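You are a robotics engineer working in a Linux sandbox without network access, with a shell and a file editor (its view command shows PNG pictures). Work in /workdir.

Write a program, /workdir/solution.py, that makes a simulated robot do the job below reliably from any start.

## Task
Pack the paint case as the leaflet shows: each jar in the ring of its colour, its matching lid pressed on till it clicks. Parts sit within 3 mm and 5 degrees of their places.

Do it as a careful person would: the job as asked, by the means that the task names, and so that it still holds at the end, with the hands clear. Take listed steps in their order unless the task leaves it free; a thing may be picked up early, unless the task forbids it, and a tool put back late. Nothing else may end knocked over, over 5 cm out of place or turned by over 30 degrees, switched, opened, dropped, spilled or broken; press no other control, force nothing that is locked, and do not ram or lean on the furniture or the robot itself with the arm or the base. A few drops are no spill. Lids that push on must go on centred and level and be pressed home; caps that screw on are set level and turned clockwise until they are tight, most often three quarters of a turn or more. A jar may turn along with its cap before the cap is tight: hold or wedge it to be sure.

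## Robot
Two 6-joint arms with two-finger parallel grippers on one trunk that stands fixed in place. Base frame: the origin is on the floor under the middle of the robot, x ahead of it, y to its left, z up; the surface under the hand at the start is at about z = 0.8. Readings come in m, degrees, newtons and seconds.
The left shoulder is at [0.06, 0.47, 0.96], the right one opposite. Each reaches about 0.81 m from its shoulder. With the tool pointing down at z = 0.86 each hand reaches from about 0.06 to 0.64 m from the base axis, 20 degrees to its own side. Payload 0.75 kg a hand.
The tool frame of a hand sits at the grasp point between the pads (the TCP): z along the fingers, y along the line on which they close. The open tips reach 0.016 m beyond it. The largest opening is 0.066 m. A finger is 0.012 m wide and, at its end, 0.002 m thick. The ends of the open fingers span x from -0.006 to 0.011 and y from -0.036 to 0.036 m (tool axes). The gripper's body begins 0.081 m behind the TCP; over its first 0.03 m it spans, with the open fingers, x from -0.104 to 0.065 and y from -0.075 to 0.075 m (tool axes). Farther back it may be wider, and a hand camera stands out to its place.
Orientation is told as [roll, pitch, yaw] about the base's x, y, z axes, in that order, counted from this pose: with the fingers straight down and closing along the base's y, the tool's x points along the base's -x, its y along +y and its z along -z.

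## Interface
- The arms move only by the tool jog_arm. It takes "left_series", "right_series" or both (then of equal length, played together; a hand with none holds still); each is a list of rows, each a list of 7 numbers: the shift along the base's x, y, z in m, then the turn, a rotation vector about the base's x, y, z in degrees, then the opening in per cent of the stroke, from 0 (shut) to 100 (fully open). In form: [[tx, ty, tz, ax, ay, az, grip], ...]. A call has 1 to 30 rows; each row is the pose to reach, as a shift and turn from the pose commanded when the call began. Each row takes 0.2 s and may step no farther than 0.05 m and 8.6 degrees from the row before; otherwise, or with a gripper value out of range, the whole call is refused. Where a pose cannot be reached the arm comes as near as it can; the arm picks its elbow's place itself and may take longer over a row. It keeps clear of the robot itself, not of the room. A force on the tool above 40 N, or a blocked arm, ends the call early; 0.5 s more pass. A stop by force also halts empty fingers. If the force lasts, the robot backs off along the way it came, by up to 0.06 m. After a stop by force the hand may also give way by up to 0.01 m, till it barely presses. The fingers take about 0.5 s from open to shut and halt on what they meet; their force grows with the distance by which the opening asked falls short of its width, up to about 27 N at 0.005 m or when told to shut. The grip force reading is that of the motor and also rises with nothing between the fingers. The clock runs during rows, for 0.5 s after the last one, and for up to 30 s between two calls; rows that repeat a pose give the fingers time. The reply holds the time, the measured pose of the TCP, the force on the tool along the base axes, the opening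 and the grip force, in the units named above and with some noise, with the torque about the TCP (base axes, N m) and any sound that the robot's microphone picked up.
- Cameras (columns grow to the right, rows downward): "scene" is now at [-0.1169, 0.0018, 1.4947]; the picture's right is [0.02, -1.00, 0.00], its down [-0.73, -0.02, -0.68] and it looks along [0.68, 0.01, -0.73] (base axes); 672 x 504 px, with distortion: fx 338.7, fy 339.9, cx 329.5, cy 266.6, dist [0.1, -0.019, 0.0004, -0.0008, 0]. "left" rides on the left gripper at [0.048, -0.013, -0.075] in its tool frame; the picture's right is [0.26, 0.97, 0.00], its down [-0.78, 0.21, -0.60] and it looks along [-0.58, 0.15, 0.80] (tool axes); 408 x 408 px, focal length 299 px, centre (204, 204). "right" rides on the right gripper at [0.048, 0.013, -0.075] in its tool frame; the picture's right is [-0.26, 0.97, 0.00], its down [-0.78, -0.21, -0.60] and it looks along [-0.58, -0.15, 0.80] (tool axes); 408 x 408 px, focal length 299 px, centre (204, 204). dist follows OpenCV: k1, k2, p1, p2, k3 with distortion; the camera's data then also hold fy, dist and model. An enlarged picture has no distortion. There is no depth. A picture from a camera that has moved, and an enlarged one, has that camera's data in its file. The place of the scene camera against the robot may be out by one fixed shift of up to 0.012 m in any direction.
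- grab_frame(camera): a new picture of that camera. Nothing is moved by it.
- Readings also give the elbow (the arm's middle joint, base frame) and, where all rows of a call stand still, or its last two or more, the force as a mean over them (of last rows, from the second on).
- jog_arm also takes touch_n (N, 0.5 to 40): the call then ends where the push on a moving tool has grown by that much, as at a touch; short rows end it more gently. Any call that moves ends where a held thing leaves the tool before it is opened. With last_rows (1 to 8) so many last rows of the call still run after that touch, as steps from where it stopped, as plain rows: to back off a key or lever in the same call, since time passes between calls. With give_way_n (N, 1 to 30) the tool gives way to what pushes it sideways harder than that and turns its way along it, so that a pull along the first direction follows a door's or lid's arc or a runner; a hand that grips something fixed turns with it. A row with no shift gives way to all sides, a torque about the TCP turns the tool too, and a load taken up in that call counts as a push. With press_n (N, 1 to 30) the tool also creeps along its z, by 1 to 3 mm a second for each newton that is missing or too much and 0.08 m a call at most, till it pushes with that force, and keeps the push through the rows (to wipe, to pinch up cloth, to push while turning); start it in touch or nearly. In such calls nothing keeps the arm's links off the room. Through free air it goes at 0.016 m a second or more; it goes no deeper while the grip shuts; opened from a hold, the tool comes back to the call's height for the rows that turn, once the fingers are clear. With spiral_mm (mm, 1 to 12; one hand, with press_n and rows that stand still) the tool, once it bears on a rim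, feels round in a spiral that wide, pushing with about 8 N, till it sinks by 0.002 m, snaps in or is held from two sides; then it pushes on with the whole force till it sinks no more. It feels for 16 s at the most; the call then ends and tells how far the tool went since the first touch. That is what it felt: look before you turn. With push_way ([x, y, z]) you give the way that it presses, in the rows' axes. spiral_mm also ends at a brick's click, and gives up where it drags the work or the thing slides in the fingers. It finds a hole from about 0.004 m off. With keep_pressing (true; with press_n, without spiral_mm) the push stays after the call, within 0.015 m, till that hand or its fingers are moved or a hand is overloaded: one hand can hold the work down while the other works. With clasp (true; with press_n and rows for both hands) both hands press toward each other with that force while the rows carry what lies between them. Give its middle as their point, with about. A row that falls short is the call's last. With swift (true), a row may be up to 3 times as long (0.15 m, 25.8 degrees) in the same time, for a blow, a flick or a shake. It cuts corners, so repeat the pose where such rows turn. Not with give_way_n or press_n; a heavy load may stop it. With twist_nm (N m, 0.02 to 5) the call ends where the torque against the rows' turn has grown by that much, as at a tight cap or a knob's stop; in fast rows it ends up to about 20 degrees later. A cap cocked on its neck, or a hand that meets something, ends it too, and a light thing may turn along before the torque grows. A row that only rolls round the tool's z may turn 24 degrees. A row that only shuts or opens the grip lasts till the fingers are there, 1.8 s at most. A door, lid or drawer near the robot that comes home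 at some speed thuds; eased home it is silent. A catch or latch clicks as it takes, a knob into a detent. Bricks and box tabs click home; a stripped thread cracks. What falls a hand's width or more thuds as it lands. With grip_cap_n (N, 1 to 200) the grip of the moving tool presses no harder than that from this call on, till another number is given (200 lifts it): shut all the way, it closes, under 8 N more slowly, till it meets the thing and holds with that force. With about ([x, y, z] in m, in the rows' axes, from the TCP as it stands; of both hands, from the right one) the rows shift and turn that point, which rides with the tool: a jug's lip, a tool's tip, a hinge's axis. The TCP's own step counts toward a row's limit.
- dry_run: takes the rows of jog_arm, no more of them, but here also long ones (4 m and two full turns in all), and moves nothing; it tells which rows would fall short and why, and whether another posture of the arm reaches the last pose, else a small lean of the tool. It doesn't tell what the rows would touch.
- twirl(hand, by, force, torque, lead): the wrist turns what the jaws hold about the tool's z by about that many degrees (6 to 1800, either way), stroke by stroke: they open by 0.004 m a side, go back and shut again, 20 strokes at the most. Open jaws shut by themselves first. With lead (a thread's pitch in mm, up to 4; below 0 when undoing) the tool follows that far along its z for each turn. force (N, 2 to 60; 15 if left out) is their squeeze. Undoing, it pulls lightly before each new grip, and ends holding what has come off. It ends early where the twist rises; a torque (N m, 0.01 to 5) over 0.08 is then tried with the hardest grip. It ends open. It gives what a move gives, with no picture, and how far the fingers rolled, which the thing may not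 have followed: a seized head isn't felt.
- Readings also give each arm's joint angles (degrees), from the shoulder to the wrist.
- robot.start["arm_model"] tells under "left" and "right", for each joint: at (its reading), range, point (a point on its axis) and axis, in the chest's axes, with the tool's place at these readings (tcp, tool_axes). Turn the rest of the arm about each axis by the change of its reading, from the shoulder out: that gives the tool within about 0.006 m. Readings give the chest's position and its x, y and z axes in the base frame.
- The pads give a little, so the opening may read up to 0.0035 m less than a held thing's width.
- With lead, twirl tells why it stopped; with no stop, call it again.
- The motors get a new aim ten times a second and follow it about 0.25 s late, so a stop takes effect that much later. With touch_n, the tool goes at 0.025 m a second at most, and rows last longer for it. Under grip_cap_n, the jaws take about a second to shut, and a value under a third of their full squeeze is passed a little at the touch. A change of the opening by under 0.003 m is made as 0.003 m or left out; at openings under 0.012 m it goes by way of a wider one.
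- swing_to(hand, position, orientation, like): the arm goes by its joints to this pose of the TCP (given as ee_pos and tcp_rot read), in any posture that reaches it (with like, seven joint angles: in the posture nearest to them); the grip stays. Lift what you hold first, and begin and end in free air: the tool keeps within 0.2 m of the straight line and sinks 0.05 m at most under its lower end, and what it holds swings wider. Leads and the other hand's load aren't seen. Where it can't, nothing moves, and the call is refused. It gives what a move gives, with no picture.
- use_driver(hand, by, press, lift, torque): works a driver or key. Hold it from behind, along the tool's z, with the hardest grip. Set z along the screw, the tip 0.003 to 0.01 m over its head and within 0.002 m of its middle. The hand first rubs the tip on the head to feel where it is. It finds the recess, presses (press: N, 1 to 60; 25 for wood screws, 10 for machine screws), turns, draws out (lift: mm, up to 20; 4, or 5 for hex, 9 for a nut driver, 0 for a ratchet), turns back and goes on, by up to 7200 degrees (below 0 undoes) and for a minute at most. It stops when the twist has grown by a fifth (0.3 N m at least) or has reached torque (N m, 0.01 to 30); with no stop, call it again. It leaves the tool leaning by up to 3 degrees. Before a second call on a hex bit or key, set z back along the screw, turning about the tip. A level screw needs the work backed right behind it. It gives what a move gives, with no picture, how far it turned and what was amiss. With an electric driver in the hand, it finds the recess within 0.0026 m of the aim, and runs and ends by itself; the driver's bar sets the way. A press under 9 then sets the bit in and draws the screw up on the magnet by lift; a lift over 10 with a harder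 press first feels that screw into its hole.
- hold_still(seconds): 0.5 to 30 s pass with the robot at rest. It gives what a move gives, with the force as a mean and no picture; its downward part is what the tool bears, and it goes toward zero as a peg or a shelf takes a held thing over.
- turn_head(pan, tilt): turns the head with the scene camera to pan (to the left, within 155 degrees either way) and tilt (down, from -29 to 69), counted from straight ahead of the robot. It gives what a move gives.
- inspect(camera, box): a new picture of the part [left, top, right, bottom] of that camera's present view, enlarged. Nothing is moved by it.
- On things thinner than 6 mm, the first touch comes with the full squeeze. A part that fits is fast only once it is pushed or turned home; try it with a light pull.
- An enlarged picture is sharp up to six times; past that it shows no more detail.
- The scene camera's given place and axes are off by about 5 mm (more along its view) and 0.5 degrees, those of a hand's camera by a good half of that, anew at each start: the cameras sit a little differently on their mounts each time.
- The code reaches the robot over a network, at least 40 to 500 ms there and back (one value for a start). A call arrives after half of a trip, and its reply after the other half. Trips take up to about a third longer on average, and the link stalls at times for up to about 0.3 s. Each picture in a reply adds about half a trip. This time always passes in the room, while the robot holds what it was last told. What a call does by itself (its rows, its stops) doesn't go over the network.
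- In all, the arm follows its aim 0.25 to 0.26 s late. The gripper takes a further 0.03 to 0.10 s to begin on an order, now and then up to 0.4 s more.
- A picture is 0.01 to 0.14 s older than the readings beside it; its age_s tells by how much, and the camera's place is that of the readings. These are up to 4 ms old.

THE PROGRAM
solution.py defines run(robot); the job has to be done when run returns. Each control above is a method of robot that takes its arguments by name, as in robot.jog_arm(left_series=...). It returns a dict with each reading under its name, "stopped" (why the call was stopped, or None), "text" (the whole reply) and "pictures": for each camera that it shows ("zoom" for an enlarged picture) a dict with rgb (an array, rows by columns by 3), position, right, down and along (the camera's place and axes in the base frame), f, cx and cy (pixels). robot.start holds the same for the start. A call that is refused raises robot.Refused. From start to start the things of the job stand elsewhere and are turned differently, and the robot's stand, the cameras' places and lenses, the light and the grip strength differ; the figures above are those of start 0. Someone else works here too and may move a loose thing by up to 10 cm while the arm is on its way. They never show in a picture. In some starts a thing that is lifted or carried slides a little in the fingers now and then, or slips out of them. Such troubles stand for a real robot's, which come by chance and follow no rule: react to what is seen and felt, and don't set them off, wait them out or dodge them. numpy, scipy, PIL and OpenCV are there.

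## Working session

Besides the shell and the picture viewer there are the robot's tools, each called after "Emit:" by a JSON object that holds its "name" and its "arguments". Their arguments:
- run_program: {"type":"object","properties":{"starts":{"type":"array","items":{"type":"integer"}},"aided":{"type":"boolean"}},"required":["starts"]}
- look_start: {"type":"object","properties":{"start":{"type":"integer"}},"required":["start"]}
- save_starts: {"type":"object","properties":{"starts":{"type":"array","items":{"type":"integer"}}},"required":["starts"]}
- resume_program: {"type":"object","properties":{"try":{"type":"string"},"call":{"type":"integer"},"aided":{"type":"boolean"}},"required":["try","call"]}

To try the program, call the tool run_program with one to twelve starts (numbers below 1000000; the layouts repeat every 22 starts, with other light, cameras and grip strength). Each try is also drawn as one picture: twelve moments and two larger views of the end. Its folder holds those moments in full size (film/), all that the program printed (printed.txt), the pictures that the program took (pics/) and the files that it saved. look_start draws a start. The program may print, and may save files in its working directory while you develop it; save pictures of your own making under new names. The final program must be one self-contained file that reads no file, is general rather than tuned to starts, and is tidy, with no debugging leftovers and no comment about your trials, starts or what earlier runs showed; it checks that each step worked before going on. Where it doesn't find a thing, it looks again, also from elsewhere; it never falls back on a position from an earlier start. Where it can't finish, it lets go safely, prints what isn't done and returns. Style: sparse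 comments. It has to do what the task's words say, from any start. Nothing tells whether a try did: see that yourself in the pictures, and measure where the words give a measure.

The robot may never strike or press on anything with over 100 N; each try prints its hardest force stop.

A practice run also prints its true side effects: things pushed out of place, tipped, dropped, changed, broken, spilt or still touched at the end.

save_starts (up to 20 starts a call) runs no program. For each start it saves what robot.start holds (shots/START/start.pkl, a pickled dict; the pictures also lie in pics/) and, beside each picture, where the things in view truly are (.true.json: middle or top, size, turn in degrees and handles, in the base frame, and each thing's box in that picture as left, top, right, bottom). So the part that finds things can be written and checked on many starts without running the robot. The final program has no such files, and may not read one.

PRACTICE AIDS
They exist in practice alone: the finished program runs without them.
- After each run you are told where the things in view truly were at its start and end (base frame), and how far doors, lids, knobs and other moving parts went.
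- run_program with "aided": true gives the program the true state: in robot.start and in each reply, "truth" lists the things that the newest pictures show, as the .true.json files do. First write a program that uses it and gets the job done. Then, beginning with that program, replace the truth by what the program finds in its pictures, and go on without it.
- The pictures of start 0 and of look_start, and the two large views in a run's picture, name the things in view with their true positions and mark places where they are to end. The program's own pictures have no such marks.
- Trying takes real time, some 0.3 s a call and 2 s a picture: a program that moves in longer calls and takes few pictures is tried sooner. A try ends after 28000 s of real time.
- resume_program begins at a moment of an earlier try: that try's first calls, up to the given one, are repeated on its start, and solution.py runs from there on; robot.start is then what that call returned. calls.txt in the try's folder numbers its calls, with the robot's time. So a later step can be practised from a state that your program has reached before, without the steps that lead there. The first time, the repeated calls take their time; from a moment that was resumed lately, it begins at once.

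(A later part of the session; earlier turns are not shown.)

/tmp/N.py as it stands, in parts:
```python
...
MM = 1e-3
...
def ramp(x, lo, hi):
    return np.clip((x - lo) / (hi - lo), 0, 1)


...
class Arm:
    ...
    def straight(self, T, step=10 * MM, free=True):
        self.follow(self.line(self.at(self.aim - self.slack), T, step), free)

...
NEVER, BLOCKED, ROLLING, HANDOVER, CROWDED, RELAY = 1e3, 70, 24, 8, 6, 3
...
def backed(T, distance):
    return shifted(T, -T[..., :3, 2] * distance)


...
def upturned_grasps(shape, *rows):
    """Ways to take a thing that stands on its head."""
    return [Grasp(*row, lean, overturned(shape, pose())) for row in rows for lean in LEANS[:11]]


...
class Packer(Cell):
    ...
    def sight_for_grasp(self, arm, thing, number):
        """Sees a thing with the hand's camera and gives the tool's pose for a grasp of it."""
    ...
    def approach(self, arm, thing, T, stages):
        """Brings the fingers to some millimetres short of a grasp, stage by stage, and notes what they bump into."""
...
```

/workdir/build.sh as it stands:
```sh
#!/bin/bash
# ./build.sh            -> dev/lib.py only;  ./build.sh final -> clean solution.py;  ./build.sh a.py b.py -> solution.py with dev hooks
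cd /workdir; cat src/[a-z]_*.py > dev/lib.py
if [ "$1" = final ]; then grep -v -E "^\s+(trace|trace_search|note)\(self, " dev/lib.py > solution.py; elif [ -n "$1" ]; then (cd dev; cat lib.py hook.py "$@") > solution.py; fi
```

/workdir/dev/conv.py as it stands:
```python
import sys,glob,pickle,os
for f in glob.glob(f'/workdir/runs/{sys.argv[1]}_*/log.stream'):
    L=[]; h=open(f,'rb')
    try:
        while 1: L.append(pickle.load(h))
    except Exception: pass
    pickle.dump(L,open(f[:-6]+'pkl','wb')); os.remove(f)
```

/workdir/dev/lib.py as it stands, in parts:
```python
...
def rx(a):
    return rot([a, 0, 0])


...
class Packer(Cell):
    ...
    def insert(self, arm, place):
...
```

Emit:
{"name": "run_program", "arguments": {"starts": [2022,2023,2025,2026,2028,2031], "aided": true}}

```text
start 2022: the program ran to its end; ended at 898 s after 447 calls; force stops 0; side effects: none; picture: runs/046_start2022/film.png
truly, at the start (base frame, m): beech paint case middle [0.35, -0.101, 0.817], turned -89.0 degrees; white pigment jar middle [0.374, 0.295, 0.831], turned -86.0 degrees; yellow pigment jar middle [0.45, 0.229, 0.831], turned -86.0 degrees; red pigment jar middle [0.461, 0.382, 0.831], turned -174.0 degrees; green pigment jar middle [0.472, 0.128, 0.831], turned 91.0 degrees; blue pigment jar middle [0.384, 0.381, 0.831], turned 18.0 degrees; black pigment jar middle [0.471, 0.289, 0.831], turned 133.0 degrees; pale divider middle [0.419, -0.393, 0.828], turned -91.0 degrees; dark divider middle [0.469, -0.395, 0.828], turned -91.0 degrees; teal stone muller middle [0.287, -0.443, 0.844], turned -106.0 degrees; brown binder bottle middle [0.308, -0.311, 0.851], turned 40.0 degrees; white mixing cup middle [0.286, -0.533, 0.836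], turned 3.0 degrees; pink brush soap middle [0.371, -0.443, 0.837], turned -172.0 degrees; white jar lid middle [0.299, 0.362, 0.814], turned -86.0 degrees; yellow jar lid middle [0.302, 0.195, 0.814], turned -76.0 degrees; red jar lid middle [0.386, 0.152, 0.814], turned -86.0 degrees
truly, at the end (base frame, m): beech paint case middle [0.35, -0.101, 0.817], turned -89.0 degrees; white pigment jar middle [0.379, 0.021, 0.832], turned -101.0 degrees; yellow pigment jar middle [0.45, 0.229, 0.831], turned -86.0 degrees; red pigment jar middle [0.382, -0.096, 0.832], turned 90.0 degrees; green pigment jar middle [0.316, 0.019, 0.832], turned 53.0 degrees; blue pigment jar middle [0.384, 0.381, 0.831], turned 18.0 degrees; black pigment jar middle [0.318, -0.098, 0.832], turned 97.0 degrees; pale divider middle [0.419, -0.393, 0.828], turned -91.0 degrees; dark divider middle [0.469, -0.395, 0.828], turned -91.0 degrees; teal stone muller middle [0.287, -0.443, 0.844], turned -106.0 degrees; brown binder bottle middle [0.308, -0.311, 0.851], turned 40.0 degrees; white mixing cup middle [0.286, -0.533, 0.836], turned 3.0 degrees; pink brush soap middle [0.371, -0.443, 0.837], turned -172.0 degrees; white jar lid middle [0.379, 0.021, 0.852], turned 77.0 degrees; yellow jar lid middle [0.302, 0.195, 0.814], turned -76.0 degrees; red jar lid middle [0.382, -0.096, 0.852], turned 163.0 degrees
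dropped white lid 55
dropped black lid 82
the black lid has to be taken in another way
dropped green lid 45
dropped red lid 67
The case is packed.
END calls 447 t=973 clock=898 313024

start 2023: the program crashed; ended at 312 s after 183 calls; force stops 0; side effects: none; picture: runs/046_start2023/film.png
truly, at the start (base frame, m): beech paint case middle [0.396, 0.06, 0.817], turned -89.0 degrees; white pigment jar middle [0.366, 0.313, 0.831], turned -95.0 degrees; yellow pigment jar middle [0.439, 0.36, 0.831], turned -25.0 degrees; red pigment jar middle [0.455, 0.495, 0.831], turned -44.0 degrees; green pigment jar middle [0.42, 0.288, 0.831], turned -86.0 degrees; blue pigment jar middle [0.393, 0.53, 0.831], turned 77.0 degrees; black pigment jar middle [0.444, 0.416, 0.831], turned -176.0 degrees; pale divider middle [0.392, -0.241, 0.828], turned -88.0 degrees; dark divider middle [0.442, -0.24, 0.828], turned -88.0 degrees; teal stone muller middle [0.39, -0.367, 0.844], turned 86.0 degrees; brown binder bottle middle [0.328, -0.213, 0.851], turned -31.0 degrees; white mixing cup middle [0.315, -0.364, 0.836], turned -88.0 degrees; pink brush soap middle [0.248, -0.348, 0.834], turned -87.0 degrees; white jar lid middle [0.327, 0.554, 0.812], turned 100.0 degrees; yellow jar lid middle [0.299, 0.366, 0.814], turned -102.0 degrees; red jar lid middle [0.356, 0.257, 0.814], turned -89.0 degrees
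truly, at the end (base frame, m): beech paint case middle [0.396, 0.06, 0.817], turned -89.0 degrees; white pigment jar middle [0.366, 0.313, 0.831], turned -95.0 degrees; yellow pigment jar middle [0.428, 0.122, 0.832], turned -57.0 degrees; red pigment jar middle [0.455, 0.495, 0.831], turned -44.0 degrees; green pigment jar middle [0.362, 0.179, 0.832], turned -96.0 degrees; blue pigment jar middle [0.363, 0.12, 0.832], turned 17.0 degrees; black pigment jar middle [0.364, 0.064, 0.832], turned 134.0 degrees; pale divider middle [0.392, -0.241, 0.828], turned -88.0 degrees; dark divider middle [0.442, -0.24, 0.828], turned -88.0 degrees; teal stone muller middle [0.39, -0.367, 0.844], turned 86.0 degrees; brown binder bottle middle [0.328, -0.213, 0.851], turned -31.0 degrees; white mixing cup middle [0.315, -0.364, 0.836], turned -88.0 degrees; pink brush soap middle [0.248, -0.348, 0.834], turned -87.0 degrees; white jar lid middle [0.327, 0.554, 0.812], turned 100.0 degrees; yellow jar lid middle [0.299, 0.366, 0.814], turned -102.0 degrees; red jar lid middle [0.356, 0.257, 0.814], turned -89.0 degrees
the left arm was stopped: stopped in row 5 (left hand): the held thing left the tool; the commanded pose is no
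dropped green lid 46
END calls 183 t=421 clock=310 275560
Traceback (most recent call last):
  File "solution.py", line 2428, in run
    try: _run(R)
         ~~~~^^^
  File "solution.py", line 2346, in run
    step()
    ~~~~^^
  File "solution.py", line 2334, in work
    self.pack_all()
    ~~~~~~~~~~~~~^^
  File "solution.py", line 2296, in pack_all
    self.pack(thing)
    ~~~~~~~~~^^^^^^^
  File "solution.py", line 2276, in pack
    troubles += (not self.attempt(self.advance, thing)) * (1 if thing.known else 3)
                     ~~~~~~~~~~~~^^^^^^^^^^^^^^^^^^^^^
  File "solution.py", line 2238, in attempt
    step(*arguments)
    ~~~~^^^^^^^^^^^^
  File "solution.py", line 2269, in advance
    self.fetch(thing)
    ~~~~~~~~~~^^^^^^^
  File "solution.py", line 1939, in fetch
    self.route = self.plan(thing)
                 ~~~~~~~~~^^^^^^^
  File "solution.py", line 1884, in plan
    spots = self.spare_spots(thing, terrain, tilt(thing.pose) > 40 * DEG)
  File "solution.py", line 1903, in spare_spots
    turns += [(rx(np.pi), 0)] * (lying and thing.reversible)
             ~~~~~~~~~~~~~~~~~^~~~~~~~~~~~~~~~~~~~~~~~~~~~~~
TypeError: can't multiply sequence by non-int of type 'numpy.bool'

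start 2025: the program crashed; ended at 1293 s after 720 calls; force stops 0; side effects: pc lid4 on the floor; picture: runs/046_start2025/film.png
truly, at the start (base frame, m): beech paint case middle [0.421, 0.057, 0.817], turned -94.0 degrees; white pigment jar middle [0.411, 0.435, 0.831], turned -87.0 degrees; yellow pigment jar middle [0.503, 0.333, 0.831], turned -81.0 degrees; red pigment jar middle [0.506, 0.522, 0.831], turned -4.0 degrees; green pigment jar middle [0.54, 0.268, 0.827], turned 81.0 degrees; blue pigment jar middle [0.407, 0.507, 0.831], turned -87.0 degrees; black pigment jar middle [0.475, 0.418, 0.831], turned 8.0 degrees; pale divider middle [0.45, -0.225, 0.828], turned -90.0 degrees; dark divider middle [0.5, -0.225, 0.828], turned -90.0 degrees; teal stone muller middle [0.509, -0.402, 0.84], turned -107.0 degrees; brown binder bottle middle [0.328, -0.218, 0.851], turned -87.0 degrees; white mixing cup middle [0.351, -0.356, 0.836], turned 56.0 degrees; pink brush soap middle [0.385, -0.243, 0.837], turned 1.0 degrees; white jar lid middle [0.316, 0.504, 0.814], turned 3.0 degrees; yellow jar lid middle [0.345, 0.359, 0.814], turned -87.0 degrees; red jar lid middle [0.419, 0.291, 0.814], turned -87.0 degrees
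truly, at the end (base frame, m): beech paint case middle [0.421, 0.057, 0.817], turned -94.0 degrees; white pigment jar middle [0.411, 0.435, 0.831], turned -87.0 degrees; yellow pigment jar middle [0.457, 0.116, 0.832], turned -115.0 degrees; red pigment jar middle [0.452, 0.059, 0.832], turned -60.0 degrees; green pigment jar middle [0.54, 0.268, 0.827], turned 81.0 degrees; blue pigment jar middle [0.393, 0.12, 0.832], turned -143.0 degrees; black pigment jar middle [0.39, 0.063, 0.832], turned -36.0 degrees; pale divider middle [0.45, -0.225, 0.828], turned -90.0 degrees; dark divider middle [0.5, -0.225, 0.828], turned -90.0 degrees; teal stone muller middle [0.509, -0.402, 0.84], turned -107.0 degrees; brown binder bottle middle [0.328, -0.218, 0.851], turned -87.0 degrees; white mixing cup middle [0.351, -0.356, 0.836], turned 56.0 degrees; pink brush soap middle [0.385, -0.243, 0.837], turned 1.0 degrees; white jar lid middle [0.316, 0.504, 0.814], turned 3.0 degrees; yellow jar lid middle [0.457, 0.116, 0.852], turned -79.0 degrees; red jar lid middle [0.452, 0.059, 0.852], turned 31.0 degrees
dropped red lid 52
dropped blue lid 69
the blue lid was not found
the blue lid was not found
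the blue lid was not found
dropped black lid 64
dropped yellow lid 52
the yellow lid is not where it was
the blue lid was not found
the blue lid is not where it was
the blue lid is not where it was
the fingers found no blue lid
the blue lid is not where it was
the blue lid is not where it was
the blue lid is not where it was
the blue lid is not where it was
END calls 720 t=1336 clock=1291 279996
Traceback (most recent call last):
  File "solution.py", line 2428, in run
    try: _run(R)
         ~~~~^^^
  File "solution.py", line 2346, in run
    step()
    ~~~~^^
  File "solution.py", line 2334, in work
    self.pack_all()
    ~~~~~~~~~~~~~^^
  File "solution.py", line 2296, in pack_all
    self.pack(thing)
    ~~~~~~~~~^^^^^^^
  File "solution.py", line 2276, in pack
    troubles += (not self.attempt(self.advance, thing)) * (1 if thing.known else 3)
                     ~~~~~~~~~~~~^^^^^^^^^^^^^^^^^^^^^
  File "solution.py", line 2238, in attempt
    step(*arguments)
    ~~~~^^^^^^^^^^^^
  File "solution.py", line 2269, in advance
    self.fetch(thing)
    ~~~~~~~~~~^^^^^^^
  File "solution.py", line 1939, in fetch
    self.route = self.plan(thing)
                 ~~~~~~~~~^^^^^^^
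  File "solution.py", line 1884, in plan
    spots = self.spare_spots(thing, terrain, tilt(thing.pose) > 40 * DEG)
  File "solution.py", line 1903, in spare_spots
    turns += [(rx(np.pi), 0)] * (lying and thing.reversible)
             ~~~~~~~~~~~~~~~~~^~~~~~~~~~~~~~~~~~~~~~~~~~~~~~
TypeError: can't multiply sequence by non-int of type 'numpy.bool'

start 2026: the program crashed; ended at 288 s after 155 calls; force stops 0; side effects: none; picture: runs/046_start2026/film.png
truly, at the start (base frame, m): beech paint case middle [0.356, -0.051, 0.817], turned -101.0 degrees; white pigment jar middle [0.37, 0.334, 0.831], turned -90.0 degrees; yellow pigment jar middle [0.469, 0.249, 0.831], turned 169.0 degrees; red pigment jar middle [0.46, 0.401, 0.831], turned 55.0 degrees; green pigment jar middle [0.471, 0.189, 0.831], turned -150.0 degrees; blue pigment jar middle [0.37, 0.406, 0.831], turned -90.0 degrees; black pigment jar middle [0.44, 0.334, 0.831], turned -90.0 degrees; pale divider middle [0.422, -0.348, 0.828], turned -91.0 degrees; dark divider middle [0.472, -0.349, 0.828], turned -91.0 degrees; teal stone muller middle [0.372, -0.454, 0.844], turned -49.0 degrees; brown binder bottle middle [0.368, -0.264, 0.851], turned -91.0 degrees; white mixing cup middle [0.237, -0.311, 0.822], turned -101.0 degrees; pink brush soap middle [0.294, -0.466, 0.837], turned 36.0 degrees; white jar lid middle [0.296, 0.446, 0.814], turned 162.0 degrees; yellow jar lid middle [0.3, 0.262, 0.814], turned -90.0 degrees; red jar lid middle [0.37, 0.19, 0.814], turned -90.0 degrees
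truly, at the end (base frame, m): beech paint case middle [0.356, -0.051, 0.817], turned -101.0 degrees; white pigment jar middle [0.41, 0.061, 0.832], turned -131.0 degrees; yellow pigment jar middle [0.4, 0.005, 0.832], turned 148.0 degrees; red pigment jar middle [0.388, -0.052, 0.832], turned 35.0 degrees; green pigment jar middle [0.471, 0.189, 0.831], turned -150.0 degrees; blue pigment jar middle [0.337, 0.017, 0.832], turned -131.0 degrees; black pigment jar middle [0.44, 0.334, 0.831], turned -90.0 degrees; pale divider middle [0.422, -0.348, 0.828], turned -91.0 degrees; dark divider middle [0.472, -0.349, 0.828], turned -91.0 degrees; teal stone muller middle [0.372, -0.454, 0.844], turned -49.0 degrees; brown binder bottle middle [0.368, -0.264, 0.851], turned -91.0 degrees; white mixing cup middle [0.237, -0.311, 0.822], turned -101.0 degrees; pink brush soap middle [0.294, -0.466, 0.837], turned 36.0 degrees; white jar lid middle [0.296, 0.446, 0.814], turned 162.0 degrees; yellow jar lid middle [0.408, 0.125, 0.806], turned 15.0 degrees; red jar lid middle [0.37, 0.19, 0.814], turned -90.0 degrees
dropped yellow lid 55
END calls 155 t=379 clock=286 268272
Traceback (most recent call last):
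  File "solution.py", line 2428, in run
    try: _run(R)
         ~~~~^^^
  File "solution.py", line 2346, in run
    step()
    ~~~~^^
  File "solution.py", line 2334, in work
    self.pack_all()
    ~~~~~~~~~~~~~^^
  File "solution.py", line 2296, in pack_all
    self.pack(thing)
    ~~~~~~~~~^^^^^^^
  File "solution.py", line 2276, in pack
    troubles += (not self.attempt(self.advance, thing)) * (1 if thing.known else 3)
                     ~~~~~~~~~~~~^^^^^^^^^^^^^^^^^^^^^
  File "solution.py", line 2238, in attempt
    step(*arguments)
    ~~~~^^^^^^^^^^^^
  File "solution.py", line 2269, in advance
    self.fetch(thing)
    ~~~~~~~~~~^^^^^^^
  File "solution.py", line 1939, in fetch
    self.route = self.plan(thing)
                 ~~~~~~~~~^^^^^^^
  File "solution.py", line 1884, in plan
    spots = self.spare_spots(thing, terrain, tilt(thing.pose) > 40 * DEG)
  File "solution.py", line 1903, in spare_spots
    turns += [(rx(np.pi), 0)] * (lying and thing.reversible)
             ~~~~~~~~~~~~~~~~~^~~~~~~~~~~~~~~~~~~~~~~~~~~~~~
TypeError: can't multiply sequence by non-int of type 'numpy.bool'

start 2028: the program crashed; ended at 125 s after 67 calls; force stops 0; side effects: none; picture: runs/046_start2028/film.png
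truly, at the start (base frame, m): beech paint case middle [0.516, -0.08, 0.817], turned -90.0 degrees; white pigment jar middle [0.535, 0.335, 0.831], turned -91.0 degrees; yellow pigment jar middle [0.603, 0.261, 0.831], turned -91.0 degrees; red pigment jar middle [0.607, 0.405, 0.831], turned -91.0 degrees; green pigment jar middle [0.629, 0.19, 0.831], turned 133.0 degrees; blue pigment jar middle [0.537, 0.407, 0.831], turned -91.0 degrees; black pigment jar middle [0.632, 0.325, 0.831], turned -22.0 degrees; pale divider middle [0.569, -0.356, 0.828], turned -90.0 degrees; dark divider middle [0.619, -0.356, 0.828], turned -90.0 degrees; teal stone muller middle [0.45, -0.405, 0.844], turned 137.0 degrees; brown binder bottle middle [0.489, -0.306, 0.851], turned -90.0 degrees; white mixing cup middle [0.401, -0.52, 0.828], turned -103.0 degrees; pink brush soap middle [0.525, -0.39, 0.837], turned -148.0 degrees; white jar lid middle [0.43, 0.406, 0.813], turned 166.0 degrees; yellow jar lid middle [0.463, 0.265, 0.814], turned -91.0 degrees; red jar lid middle [0.531, 0.191, 0.814], turned -91.0 degrees
truly, at the end (base frame, m): beech paint case middle [0.516, -0.079, 0.817], turned -90.0 degrees; white pigment jar middle [0.535, 0.335, 0.831], turned -91.0 degrees; yellow pigment jar middle [0.548, -0.017, 0.832], turned -140.0 degrees; red pigment jar middle [0.607, 0.405, 0.831], turned -91.0 degrees; green pigment jar middle [0.629, 0.19, 0.831], turned 133.0 degrees; blue pigment jar middle [0.537, 0.407, 0.831], turned -91.0 degrees; black pigment jar middle [0.632, 0.325, 0.831], turned -22.0 degrees; pale divider middle [0.569, -0.356, 0.828], turned -90.0 degrees; dark divider middle [0.619, -0.356, 0.828], turned -90.0 degrees; teal stone muller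 middle [0.45, -0.405, 0.844], turned 137.0 degrees; brown binder bottle middle [0.489, -0.306, 0.851], turned -90.0 degrees; white mixing cup middle [0.401, -0.52, 0.828], turned -103.0 degrees; pink brush soap middle [0.525, -0.39, 0.837], turned -148.0 degrees; white jar lid middle [0.43, 0.406, 0.813], turned 166.0 degrees; yellow jar lid middle [0.463, 0.265, 0.814], turned -91.0 degrees; red jar lid middle [0.531, 0.191, 0.814], turned -91.0 degrees
END calls 67 t=237 clock=124 251732
Traceback (most recent call last):
  File "solution.py", line 2428, in run
    try: _run(R)
         ~~~~^^^
  File "solution.py", line 2346, in run
    step()
    ~~~~^^
  File "solution.py", line 2334, in work
    self.pack_all()
    ~~~~~~~~~~~~~^^
  File "solution.py", line 2296, in pack_all
    self.pack(thing)
    ~~~~~~~~~^^^^^^^
  File "solution.py", line 2276, in pack
    troubles += (not self.attempt(self.advance, thing)) * (1 if thing.known else 3)
                     ~~~~~~~~~~~~^^^^^^^^^^^^^^^^^^^^^
  File "solution.py", line 2238, in attempt
    step(*arguments)
    ~~~~^^^^^^^^^^^^
  File "solution.py", line 2269, in advance
    self.fetch(thing)
    ~~~~~~~~~~^^^^^^^
  File "solution.py", line 1939, in fetch
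    self.route = self.plan(thing)
                 ~~~~~~~~~^^^^^^^
  File "solution.py", line 1884, in plan
    spots = self.spare_spots(thing, terrain, tilt(thing.pose) > 40 * DEG)
  File "solution.py", line 1903, in spare_spots
    turns += [(rx(np.pi), 0)] * (lying and thing.reversible)
             ~~~~~~~~~~~~~~~~~^~~~~~~~~~~~~~~~~~~~~~~~~~~~~~
TypeError: can't multiply sequence by non-int of type 'numpy.bool'

start 2031: the program ran to its end; ended at 1387 s after 824 calls; force stops 2, the hardest at 51 N; side effects: none; picture: runs/046_start2031/film.png
truly, at the start (base frame, m): beech paint case middle [0.409, 0.054, 0.817], turned -82.0 degrees; white pigment jar middle [0.37, 0.434, 0.831], turned -90.0 degrees; yellow pigment jar middle [0.471, 0.354, 0.831], turned 161.0 degrees; red pigment jar middle [0.431, 0.522, 0.831], turned -128.0 degrees; green pigment jar middle [0.513, 0.277, 0.818], turned 94.0 degrees; blue pigment jar middle [0.337, 0.526, 0.831], turned -68.0 degrees; black pigment jar middle [0.466, 0.414, 0.831], turned 8.0 degrees; pale divider middle [0.4, -0.225, 0.828], turned -90.0 degrees; dark divider middle [0.45, -0.225, 0.828], turned -90.0 degrees; teal stone muller middle [0.388, -0.4, 0.841], turned -124.0 degrees; brown binder bottle middle [0.351, -0.176, 0.851], turned -1.0 degrees; white mixing cup middle [0.282, -0.355, 0.836], turned -109.0 degrees; pink brush soap middle [0.288, -0.249, 0.837], turned 142.0 degrees; white jar lid middle [0.267, 0.538, 0.812], turned 76.0 degrees; yellow jar lid middle [0.3, 0.362, 0.814], turned -90.0 degrees; red jar lid middle [0.37, 0.29, 0.814], turned -90.0 degrees
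truly, at the end (base frame, m): beech paint case middle [0.409, 0.054, 0.817], turned -82.0 degrees; white pigment jar middle [0.423, 0.178, 0.832], turned -123.0 degrees; yellow pigment jar middle [0.431, 0.119, 0.832], turned 84.0 degrees; red pigment jar middle [0.44, 0.062, 0.832], turned -180.0 degrees; green pigment jar middle [0.513, 0.277, 0.818], turned 94.0 degrees; blue pigment jar middle [0.337, 0.526, 0.831], turned -68.0 degrees; black pigment jar middle [0.376, 0.054, 0.832], turned 42.0 degrees; pale divider middle [0.4, -0.225, 0.828], turned -90.0 degrees; dark divider middle [0.45, -0.225, 0.828], turned -90.0 degrees; teal stone muller middle [0.388, -0.4, 0.841], turned -124.0 degrees; brown binder bottle middle [0.351, -0.176, 0.851], turned -1.0 degrees; white mixing cup middle [0.282, -0.355, 0.836], turned -109.0 degrees; pink brush soap middle [0.288, -0.249, 0.837], turned 142.0 degrees; white jar lid middle [0.423, 0.178, 0.852], turned -145.0 degrees; yellow jar lid middle [0.431, 0.119, 0.852], turned 4.0 degrees; red jar lid middle [0.44, 0.062, 0.852], turned -137.0 degrees
dropped red lid 46
the white lid has to be taken in another way
dropped white lid 61
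dropped yellow lid 57
the yellow lid is out of reach
the left arm was stopped: stopped in row 4 (left hand): the force on the tool passed its limit at 46 N (the re
the left arm was stopped: stopped in row 4 (left hand): the force on the tool passed its limit at 51 N (the re
something is in the way of the fingers at the yellow lid
the yellow lid has to be taken in another way
the yellow lid is out of reach
the yellow lid is out of reach
the yellow lid has to be taken in another way
the yellow lid is out of reach
the yellow lid has to be taken in another way
the yellow lid is out of reach
the yellow lid is out of reach
the yellow lid is out of reach
the yellow lid is out of reach
the yellow lid is out of reach
the yellow lid is out of reach
the yellow lid is out of reach
the yellow lid is out of reach
the yellow lid is out of reach
the yellow lid is out of reach
the yellow lid is out of reach
The case is packed.
END calls 824 t=1611 clock=1387 318540
```

```bash
cd /workdir && python3 - <<'EOF'
import sys; sys.path.insert(0,'/workdir/dev'); from ed import sub,cut
sub('j',"        turns += [(rx(np.pi), 0)] * (lying and thing.reversible)\n","        turns += [(rx(np.pi), 0)] if lying and thing.reversible else []\n")
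EOF
python3 dev/conv.py 046; for s in 2031 2022; do echo "=== $s"; grep -v -E "peck|ready|press |sunk|placed|swing" runs/046_start$s/log.txt | awk '/dropped yellow|dropped black/{p=1} p' | cut -c1-170 | head -72; done
```

```text
=== 2031
dropped yellow lid 57
  search s yellow lid [(0.67, 150, (403, 227)), (0.66, 150, (403, 227)), (0.65, 149, (404, 233))]
 TRUE yellow lid [0.4, 0.234, 0.811] 166 308
 GOT [403.52 230.24 820.37] 166
  search l yellow lid [(0.72, 158, (407, 233)), (0.72, 158, (407, 233)), (0.71, 179, (411, 233))]
 TRUE yellow lid [0.4, 0.234, 0.811] 166 310
 GOT [408.57 233.08 812.4 ] 171
[319] fetch yellow lid left cost 1009.1 lean 48 pinch [0. 0. 8.] tilt 171 stops 161 t=689 clock=575
the yellow lid is out of reach
  search s yellow lid [(0.59, 47, (406, 232)), (0.58, 147, (404, 233)), (0.58, 147, (404, 233))]
   [327] scene yellow lid share 0.83 paint 0.93 d [ 1.44 -0.32 -1.93] [ -0.68 -11.78   6.37] mah 1.8 LOST [38.9  41.87 42.89  0.67  0.7   0.82  0.39  0.57  0.69]
 TRUE yellow lid [0.4, 0.234, 0.811] 166 327
  search s yellow lid [(0.61, 47, (406, 232)), (0.59, 146, (404, 233)), (0.59, 146, (404, 233))]
   [327] scene yellow lid share 0.83 paint 0.93 d [ 1.18 -0.14 -1.6 ] [ -0.2  -11.13   6.  ] mah 1.7 LOST [38.9  41.87 42.89  0.67  0.7   0.82  0.39  0.57  0.69]
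 TRUE yellow lid [0.4, 0.234, 0.811] 166 327
  search l yellow lid [(0.75, 164, (409, 234)), (0.74, 165, (409, 234)), (0.64, 178, (410, 235))]
 TRUE yellow lid [0.4, 0.234, 0.811] 166 329
 GOT [410.21 233.32 811.85] 165
[338] fetch yellow lid left cost 37.3 lean 164 pinch [ 0.  -0.   3.6] tilt 165 stops 151 t=723 clock=602
  [345] lag yellow lid 18 4.5
the left arm was stopped: stopped in row 4 (left hand): the force on the tool passed its limit at 46 N (the readings are from after the stop); the commanded pose is now t
[356] fetch yellow lid left cost 40.7 lean 164 pinch [ 0.  -0.   3.6] tilt 165 stops 161 t=754 clock=632
  [363] lag yellow lid 18 8.3
the left arm was stopped: stopped in row 4 (left hand): the force on the tool passed its limit at 51 N (the readings are from after the stop); the commanded pose is now t
[374] fetch yellow lid left cost 38.8 lean 164 pinch [ 0.  -0.   3.6] tilt 165 stops 161 t=785 clock=662
  [382] lag yellow lid 6 10.3
something is in the way of the fingers at the yellow lid
[392] fetch yellow lid left cost 40.2 lean 164 pinch [ 0.  -0.   3.6] tilt 165 stops 161 t=815 clock=692
the yellow lid has to be taken in another way
[408] fetch yellow lid left cost 1008.9 lean 48 pinch [0. 0. 8.] tilt 169 stops 161 t=842 clock=718
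the yellow lid is out of reach
  search s yellow lid [(0.51, 170, (407, 232)), (0.48, 179, (412, 234)), (0.48, 179, (411, 233))]
 TRUE yellow lid [0.401, 0.234, 0.81] 167 416
 GOT [407.75 232.03 814.9 ] 167
  search l yellow lid [(0.58, 168, (409, 231)), (0.58, 160, (407, 233)), (0.58, 160, (407, 233))]
 TRUE yellow lid [0.401, 0.234, 0.81] 167 418
 GOT [408.62 232.32 813.61] 168
[427] fetch yellow lid left cost 1008.8 lean 48 pinch [0. 0. 8.] tilt 168 stops 151 t=876 clock=745
the yellow lid is out of reach
  search s yellow lid [(0.59, 168, (406, 230)), (0.58, 167, (406, 230)), (0.5, 177, (411, 233))]
 TRUE yellow lid [0.401, 0.234, 0.81] 167 435
 GOT [406.4  231.33 816.75] 167
  search l yellow lid [(0.62, 165, (409, 232)), (0.62, 165, (409, 232)), (0.62, 165, (409, 232))]
 TRUE yellow lid [0.401, 0.234, 0.81] 167 437
 GOT [409.54 232.89 812.85] 166
[446] fetch yellow lid left cost 39.2 lean 164 pinch [ 0.  -0.   3.6] tilt 166 stops 161 t=909 clock=770
the yellow lid has to be taken in another way
[458] fetch yellow lid left cost 1008.6 lean 48 pinch [0. 0. 8.] tilt 166 stops 151 t=932 clock=793
the yellow lid is out of reach
  search s yellow lid [(0.59, 168, (406, 230)), (0.57, 167, (406, 230)), (0.49, 178, (413, 235))]
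 TRUE yellow lid [0.401, 0.234, 0.81] 167 466
 GOT [406.13 231.23 817.02] 167
[466] fetch black lid left cost 1.3 lean 32 pinch [0. 0. 8.] tilt 24 stops 1 t=944 clock=793
  [473] grasp black lid [ 0.26  0.62 -0.15  0.03 -0.29 -0.01] lean 12 z 0.8061
  [476] deliver black lid cost 0.5 stop 0 w 36.6 
  [502] pressed black lid [-0.42 -0.37  1.04 -1.1   0.26  0.  ] 
  [507] review yellow jar [-0.07  0.13  0.14 -0.31  0.13  0.  ] true@507 [-0.16 -0.04 -0.  ] tilt 0
  [507] review red lid [ 0.33 -0.8   0.47  0.77  0.11  0.  ] true@507 [ 0.41 -0.18 -0.3 ] tilt 0
  [507] review white lid [-0.16 -0.88  1.12  3.45 -0.05  0.  ] true@507 [-0.24 -0.8  -0.3 ] tilt 0
  [507] review black lid [-0.44 -0.18  0.8  -0.9   0.19  0.  ] 
  search l yellow lid [(0.54, 178, (411, 232)), (0.54, 178, (411, 232)), (0.54, 177, (408, 228))]
 TRUE yellow lid [0.401, 0.234, 0.81] 167 509
 GOT [411.29 232.79 809.73] 177
[518] fetch yellow lid left cost 33.2 lean 164 pinch [ 0.  -0.   5.6] tilt 177 stops 141 t=1033 clock=890
the yellow lid has to be taken in another way
[534] fetch yellow lid left cost 1009.3 lean 48 pinch [0. 0. 8.] tilt 172 stops 151 t=1056 clock=914
the yellow lid is out of reach
  search s yellow lid [(0.58, 167, (406, 230)), (0.53, 170, (407, 232)), (0.5, 177, (412, 234))]
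 TRUE yellow lid [0.401, 0.234, 0.81] 167 542
 GOT [406.16 231.31 816.88] 167
  search l yellow lid [(0.59, 167, (409, 232)), (0.59, 167, (408, 232)), (0.59, 167, (408, 232))]
 TRUE yellow lid [0.401, 0.234, 0.81] 167 544
=== 2022
dropped black lid 82
  search s black lid [(0.55, 180, (496, 108)), (0.55, 180, (495, 108)), (0.55, 179, (488, 107))]
 GOT [488.76 106.98 815.81] 179
  search l black lid [(0.61, 178, (500, 109)), (0.6, 179, (499, 109)), (0.59, 179, (499, 109))]
 GOT [500.37 109.12 801.91] 177
[220] fetch black lid left cost 20.9 lean 156 pinch [ 0.  -0.   5.6] tilt 177 stops 61 t=519 clock=430
the black lid has to be taken in another way
[232] fetch black lid left cost 20.9 lean 164 pinch [ 0.  -0.   3.6] tilt 180 stops 61 t=541 clock=453
  [241] grasp black lid [ 1.77  1.16  2.41  0.07 -0.56 -0.16] lean 17 z 0.8112
  [244] deliver black lid cost 1013.3 stop 30 w 36.4 [ 0.   -0.   -1.    0.43  0.33  0.81]
  [244] meeting black lid left at [ 0.32 -0.05  1.03] up [ 0.88 -0.23 -0.42] long [-0.43 -0.78 -0.45] giver z [ 0.71 -0.44 -0.54] taker z [-0.81  0.55 -0.18] pinch [0. 0.
  [259] deliver black lid cost 1.0 stop 0 w 36.5 
  [286] pressed black lid [ 0.68 -0.67  0.31 -1.82 -1.12  0.  ] 
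[286] fetch green lid left cost 0.2 lean 0 pinch [0. 0. 8.] tilt 2 stops 1 t=666 clock=566
   [289] left red lid share 0.00 paint 0.00 d [-0.44 -1.9   2.7 ] [-0.29 -0.08 -0.05] mah 2.7 LOST [28.07 28.07 28.07  0.54  0.54  0.54  0.29  0.29  0.29]
  [294] grasp green lid [ 0.21 -0.47  1.32 -0.09 -0.02 -0.22] lean 0 z 0.8082
dropped green lid 45
   [311] scene red lid share 0.01 paint 0.40 d [ 0.    0.01 -0.01] [-0. -0. -0.] mah 0.0 LOST [10.07 38.77 39.38  0.31  0.35  0.74  0.55  0.65  0.67]
  search s red lid [(0.77, 0, (405, 170)), (0.76, 1, (402, 169)), (0.68, 3, (401, 169))]
  search s green lid [(0.86, 36, (323, 133)), (0.58, 145, (327, 136)), (0.56, 102, (328, 137))]
 GOT [325.38 134.75 819.3 ] 36
  search l green lid [(0.82, 37, (320, 132)), (0.82, 37, (320, 132)), (0.82, 37, (320, 132))]
 GOT [323.48 134.26 822.07] 36
[313] fetch green lid left cost 0.9 lean 8 pinch [0. 0. 8.] tilt 36 stops 1 t=716 clock=626
  [320] grasp green lid [-0.66  0.82  0.31 -0.03 -0.16  0.15] lean 27 z 0.8182
  [323] deliver green lid cost 0.1 stop 0 w 37.1 
  [353] pressed green lid [-0.02  0.01  0.9   2.4   1.07  0.  ] 
  search l red lid [(0.8, 4, (405, 170)), (0.79, 6, (406, 170)), (0.79, 5, (404, 170))]
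[355] fetch red lid left cost 1.7 lean 24 pinch [0. 0. 8.] tilt 6 stops 1 t=787 clock=700
  [362] grasp red lid [ 0.01 -0.17  1.01 -0.43 -0.19 -0.13] lean 24 z 0.8076
dropped red lid 67
  search s red lid [(0.78, 179, (409, 101)), (0.78, 178, (403, 100)), (0.59, 136, (395, 99))]
 TRUE red lid [0.414, 0.092, 0.806] 180 378
 GOT [409.51 101.31 807.54] 179
  search l red lid [(0.77, 179, (412, 102)), (0.77, 179, (412, 102)), (0.76, 179, (412, 102))]
 TRUE red lid [0.414, 0.092, 0.806] 180 380
 GOT [411.36 101.75 805.13] 178
[389] fetch red lid left cost 20.3 lean 180 pinch [ 0.  -0.   5.6] tilt 178 stops 91 t=854 clock=766
  [398] grasp red lid [-1.97  0.14 -0.69  0.21  0.36  0.02] lean 0 z 0.8117
  [401] deliver red lid cost 1013.2 stop 10 w 36.2 [ 0.   -0.   -1.    0.3   0.37  0.81]
  [401] meeting red lid left at [0.4  0.05 1.03] up [-0.45 -0.78 -0.42] long [ 0.86 -0.25 -0.45] giver z [-0.43 -0.8  -0.43] taker z [ 0.19  0.97 -0.18] pinch [-0.  0.  8
  [415] deliver red lid cost 0.8 stop 0 w 36.2 
  [442] pressed red lid [ 0.21 -1.05  1.01 -1.22 -1.32  0.  ] true@442 [-1.08 -0.51 -0.3 ] tilt 0
  [447] review red lid [-0.13 -0.86  0.79 -1.16 -1.35  0.  ] true@447 [-1.08 -0.51 -0.3 ] tilt 0
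  [447] review green lid [-0.09 -0.02  1.    3.    0.91  0.  ] 
  [447] review white lid [-1.03 -0.34  1.38  4.13 -0.93  0.  ] true@447 [-1.65  0.06 -0.3 ] tilt 0
  [447] review black lid [ 0.43 -0.22  0.3  -1.   -0.74  0.  ] 
The case is packed.
END calls 447 t=973 clock=898 313024
```

```bash
cd /workdir && cat > /tmp/e5.py <<'EOF'
import sys; sys.path.insert(0,'/workdir/dev'); from ed import sub,cut
sub('h','''        return (ramp(soft.max(1), 0, 10 * MM) * 1.5 + ramp(low, -1.5 * MM, 0) * .3 + (low > 0) * NEVER
                + (hard.max(1) > 0) * (CROWDED + 1000 * hard.max(1)))''','''        hard = np.maximum(hard.max(1), 3 * low)
        return (ramp(soft.max(1), 0, 10 * MM) * 1.5 + ramp(low, -1.5 * MM, 0) * .3 + (low > 2.5 * MM) * NEVER
                + (hard > 0) * (CROWDED + 1000 * hard))''')
sub('i',"upturned_grasps(lid, (0, 7, 38, 0), (0, 9, 38, .4))","upturned_grasps(lid, (0, 7, 38, 0), (0, 9, 38, .4), (0, 10.5, 38, 1))")
sub('j','''            arm.straight(backed(T, short * MM), (8 if short > 20 else 5 if short else 2) * MM, free=short > 0)
            lag = (T - arm.pose)[:3, 3] @ T[:3, 2] - short * MM
''','''            try:
                arm.straight(backed(T, short * MM), (8 if short > 20 else 5 if short else 2) * MM, free=short > 0)
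                lag = (T - arm.pose)[:3, 3] @ T[:3, 2] - short * MM
            except Trouble:
                lag = np.inf
''')
sub('j','''        self.approach(arm, thing, self.sight_for_grasp(arm, thing, number), (50, 39, 28) if cost > CROWDED else (28,))
        T = self.sight_for_grasp(arm, thing, number)
        self.approach(arm, thing, T, (18, 6, 0))
''','''        crowded = costs[number].min() > CROWDED
        for stages in ((50, 42, 35, 28), (22, 16, 10, 5, 0)) if crowded else ((28,), (18, 6, 0)):
            T = self.sight_for_grasp(arm, thing, number)
            self.approach(arm, thing, T, stages)
''')
EOF
python3 /tmp/e5.py; ./build.sh drop2.py; python3 dev/unused.py | head -4; cp solution.py /tmp/N.py; grep -h " lag " runs/03[89]*/log.txt runs/040*/log.txt | awk '{print $(NF-1), int($NF)}' | sort -n -k1,1 -k2,2 | uniq -c
```

```text
unused def __getattr__
unused const SHORT
stored never loaded set()
undefined {'builtins', 'time', 'pickle'}
      1 0 3
      1 28 -4
      3 28 -3
      3 28 3
      1 28 4
```

```bash
cd /workdir && cat > /tmp/e6.py <<'EOF'
import sys; sys.path.insert(0,'/workdir/dev'); from ed import sub,cut
sub('j','''        crowded = costs[number].min() > CROWDED
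        for stages in ((50, 42, 35, 28), (22, 16, 10, 5, 0)) if crowded else ((28,), (18, 6, 0)):''','''        for stages in ((50, 39, 28), (20, 13, 6, 0)) if cost > CROWDED else ((28,), (18, 6, 0)):''')
sub('j',"if lag > (5.5 if short == 0 and len(thing.bumps) < 4 else 8.5) * MM:","if lag > (8.5 if short > 20 or len(thing.bumps) > 3 else 5.5) * MM:")
EOF
python3 /tmp/e6.py; ./build.sh drop2.py; python3 dev/unused.py | head -4; cp solution.py /tmp/N.py; grep -n "def approach" -A18 src/j_job.py
```

```text
unused def __getattr__
unused const SHORT
stored never loaded set()
undefined {'time', 'builtins', 'pickle'}
221:    def approach(self, arm, thing, T, stages):
222-        """Brings the fingers to some millimetres short of a grasp, stage by stage, and notes what they bump into."""
223-        for short in stages:
224-            try:
225-                arm.straight(backed(T, short * MM), (8 if short > 20 else 5 if short else 2) * MM, free=short > 0)
226-                lag = (T - arm.pose)[:3, 3] @ T[:3, 2] - short * MM
227-            except Trouble:
228-                lag = np.inf
229-            note(self, 'lag', thing, arm, short, lag)
230-            if lag > (8.5 if short > 20 or len(thing.bumps) > 3 else 5.5) * MM:
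231-                thing.bumps.append(carry(arm.pose, hand_points(arm.width)[:16]))
232-                thing.shunned += [T] * (short > 0)
233-                thing.loosen(2 * MM, 3 * DEG)
234-                raise Trouble(f'something is in the way of the fingers at the {thing.name}')
235-
236-    def fetch(self, thing):
237-        self.route = self.plan(thing)
238-        cost, arm, number = self.route.start()
239-        grasp = thing.grips[number]
```

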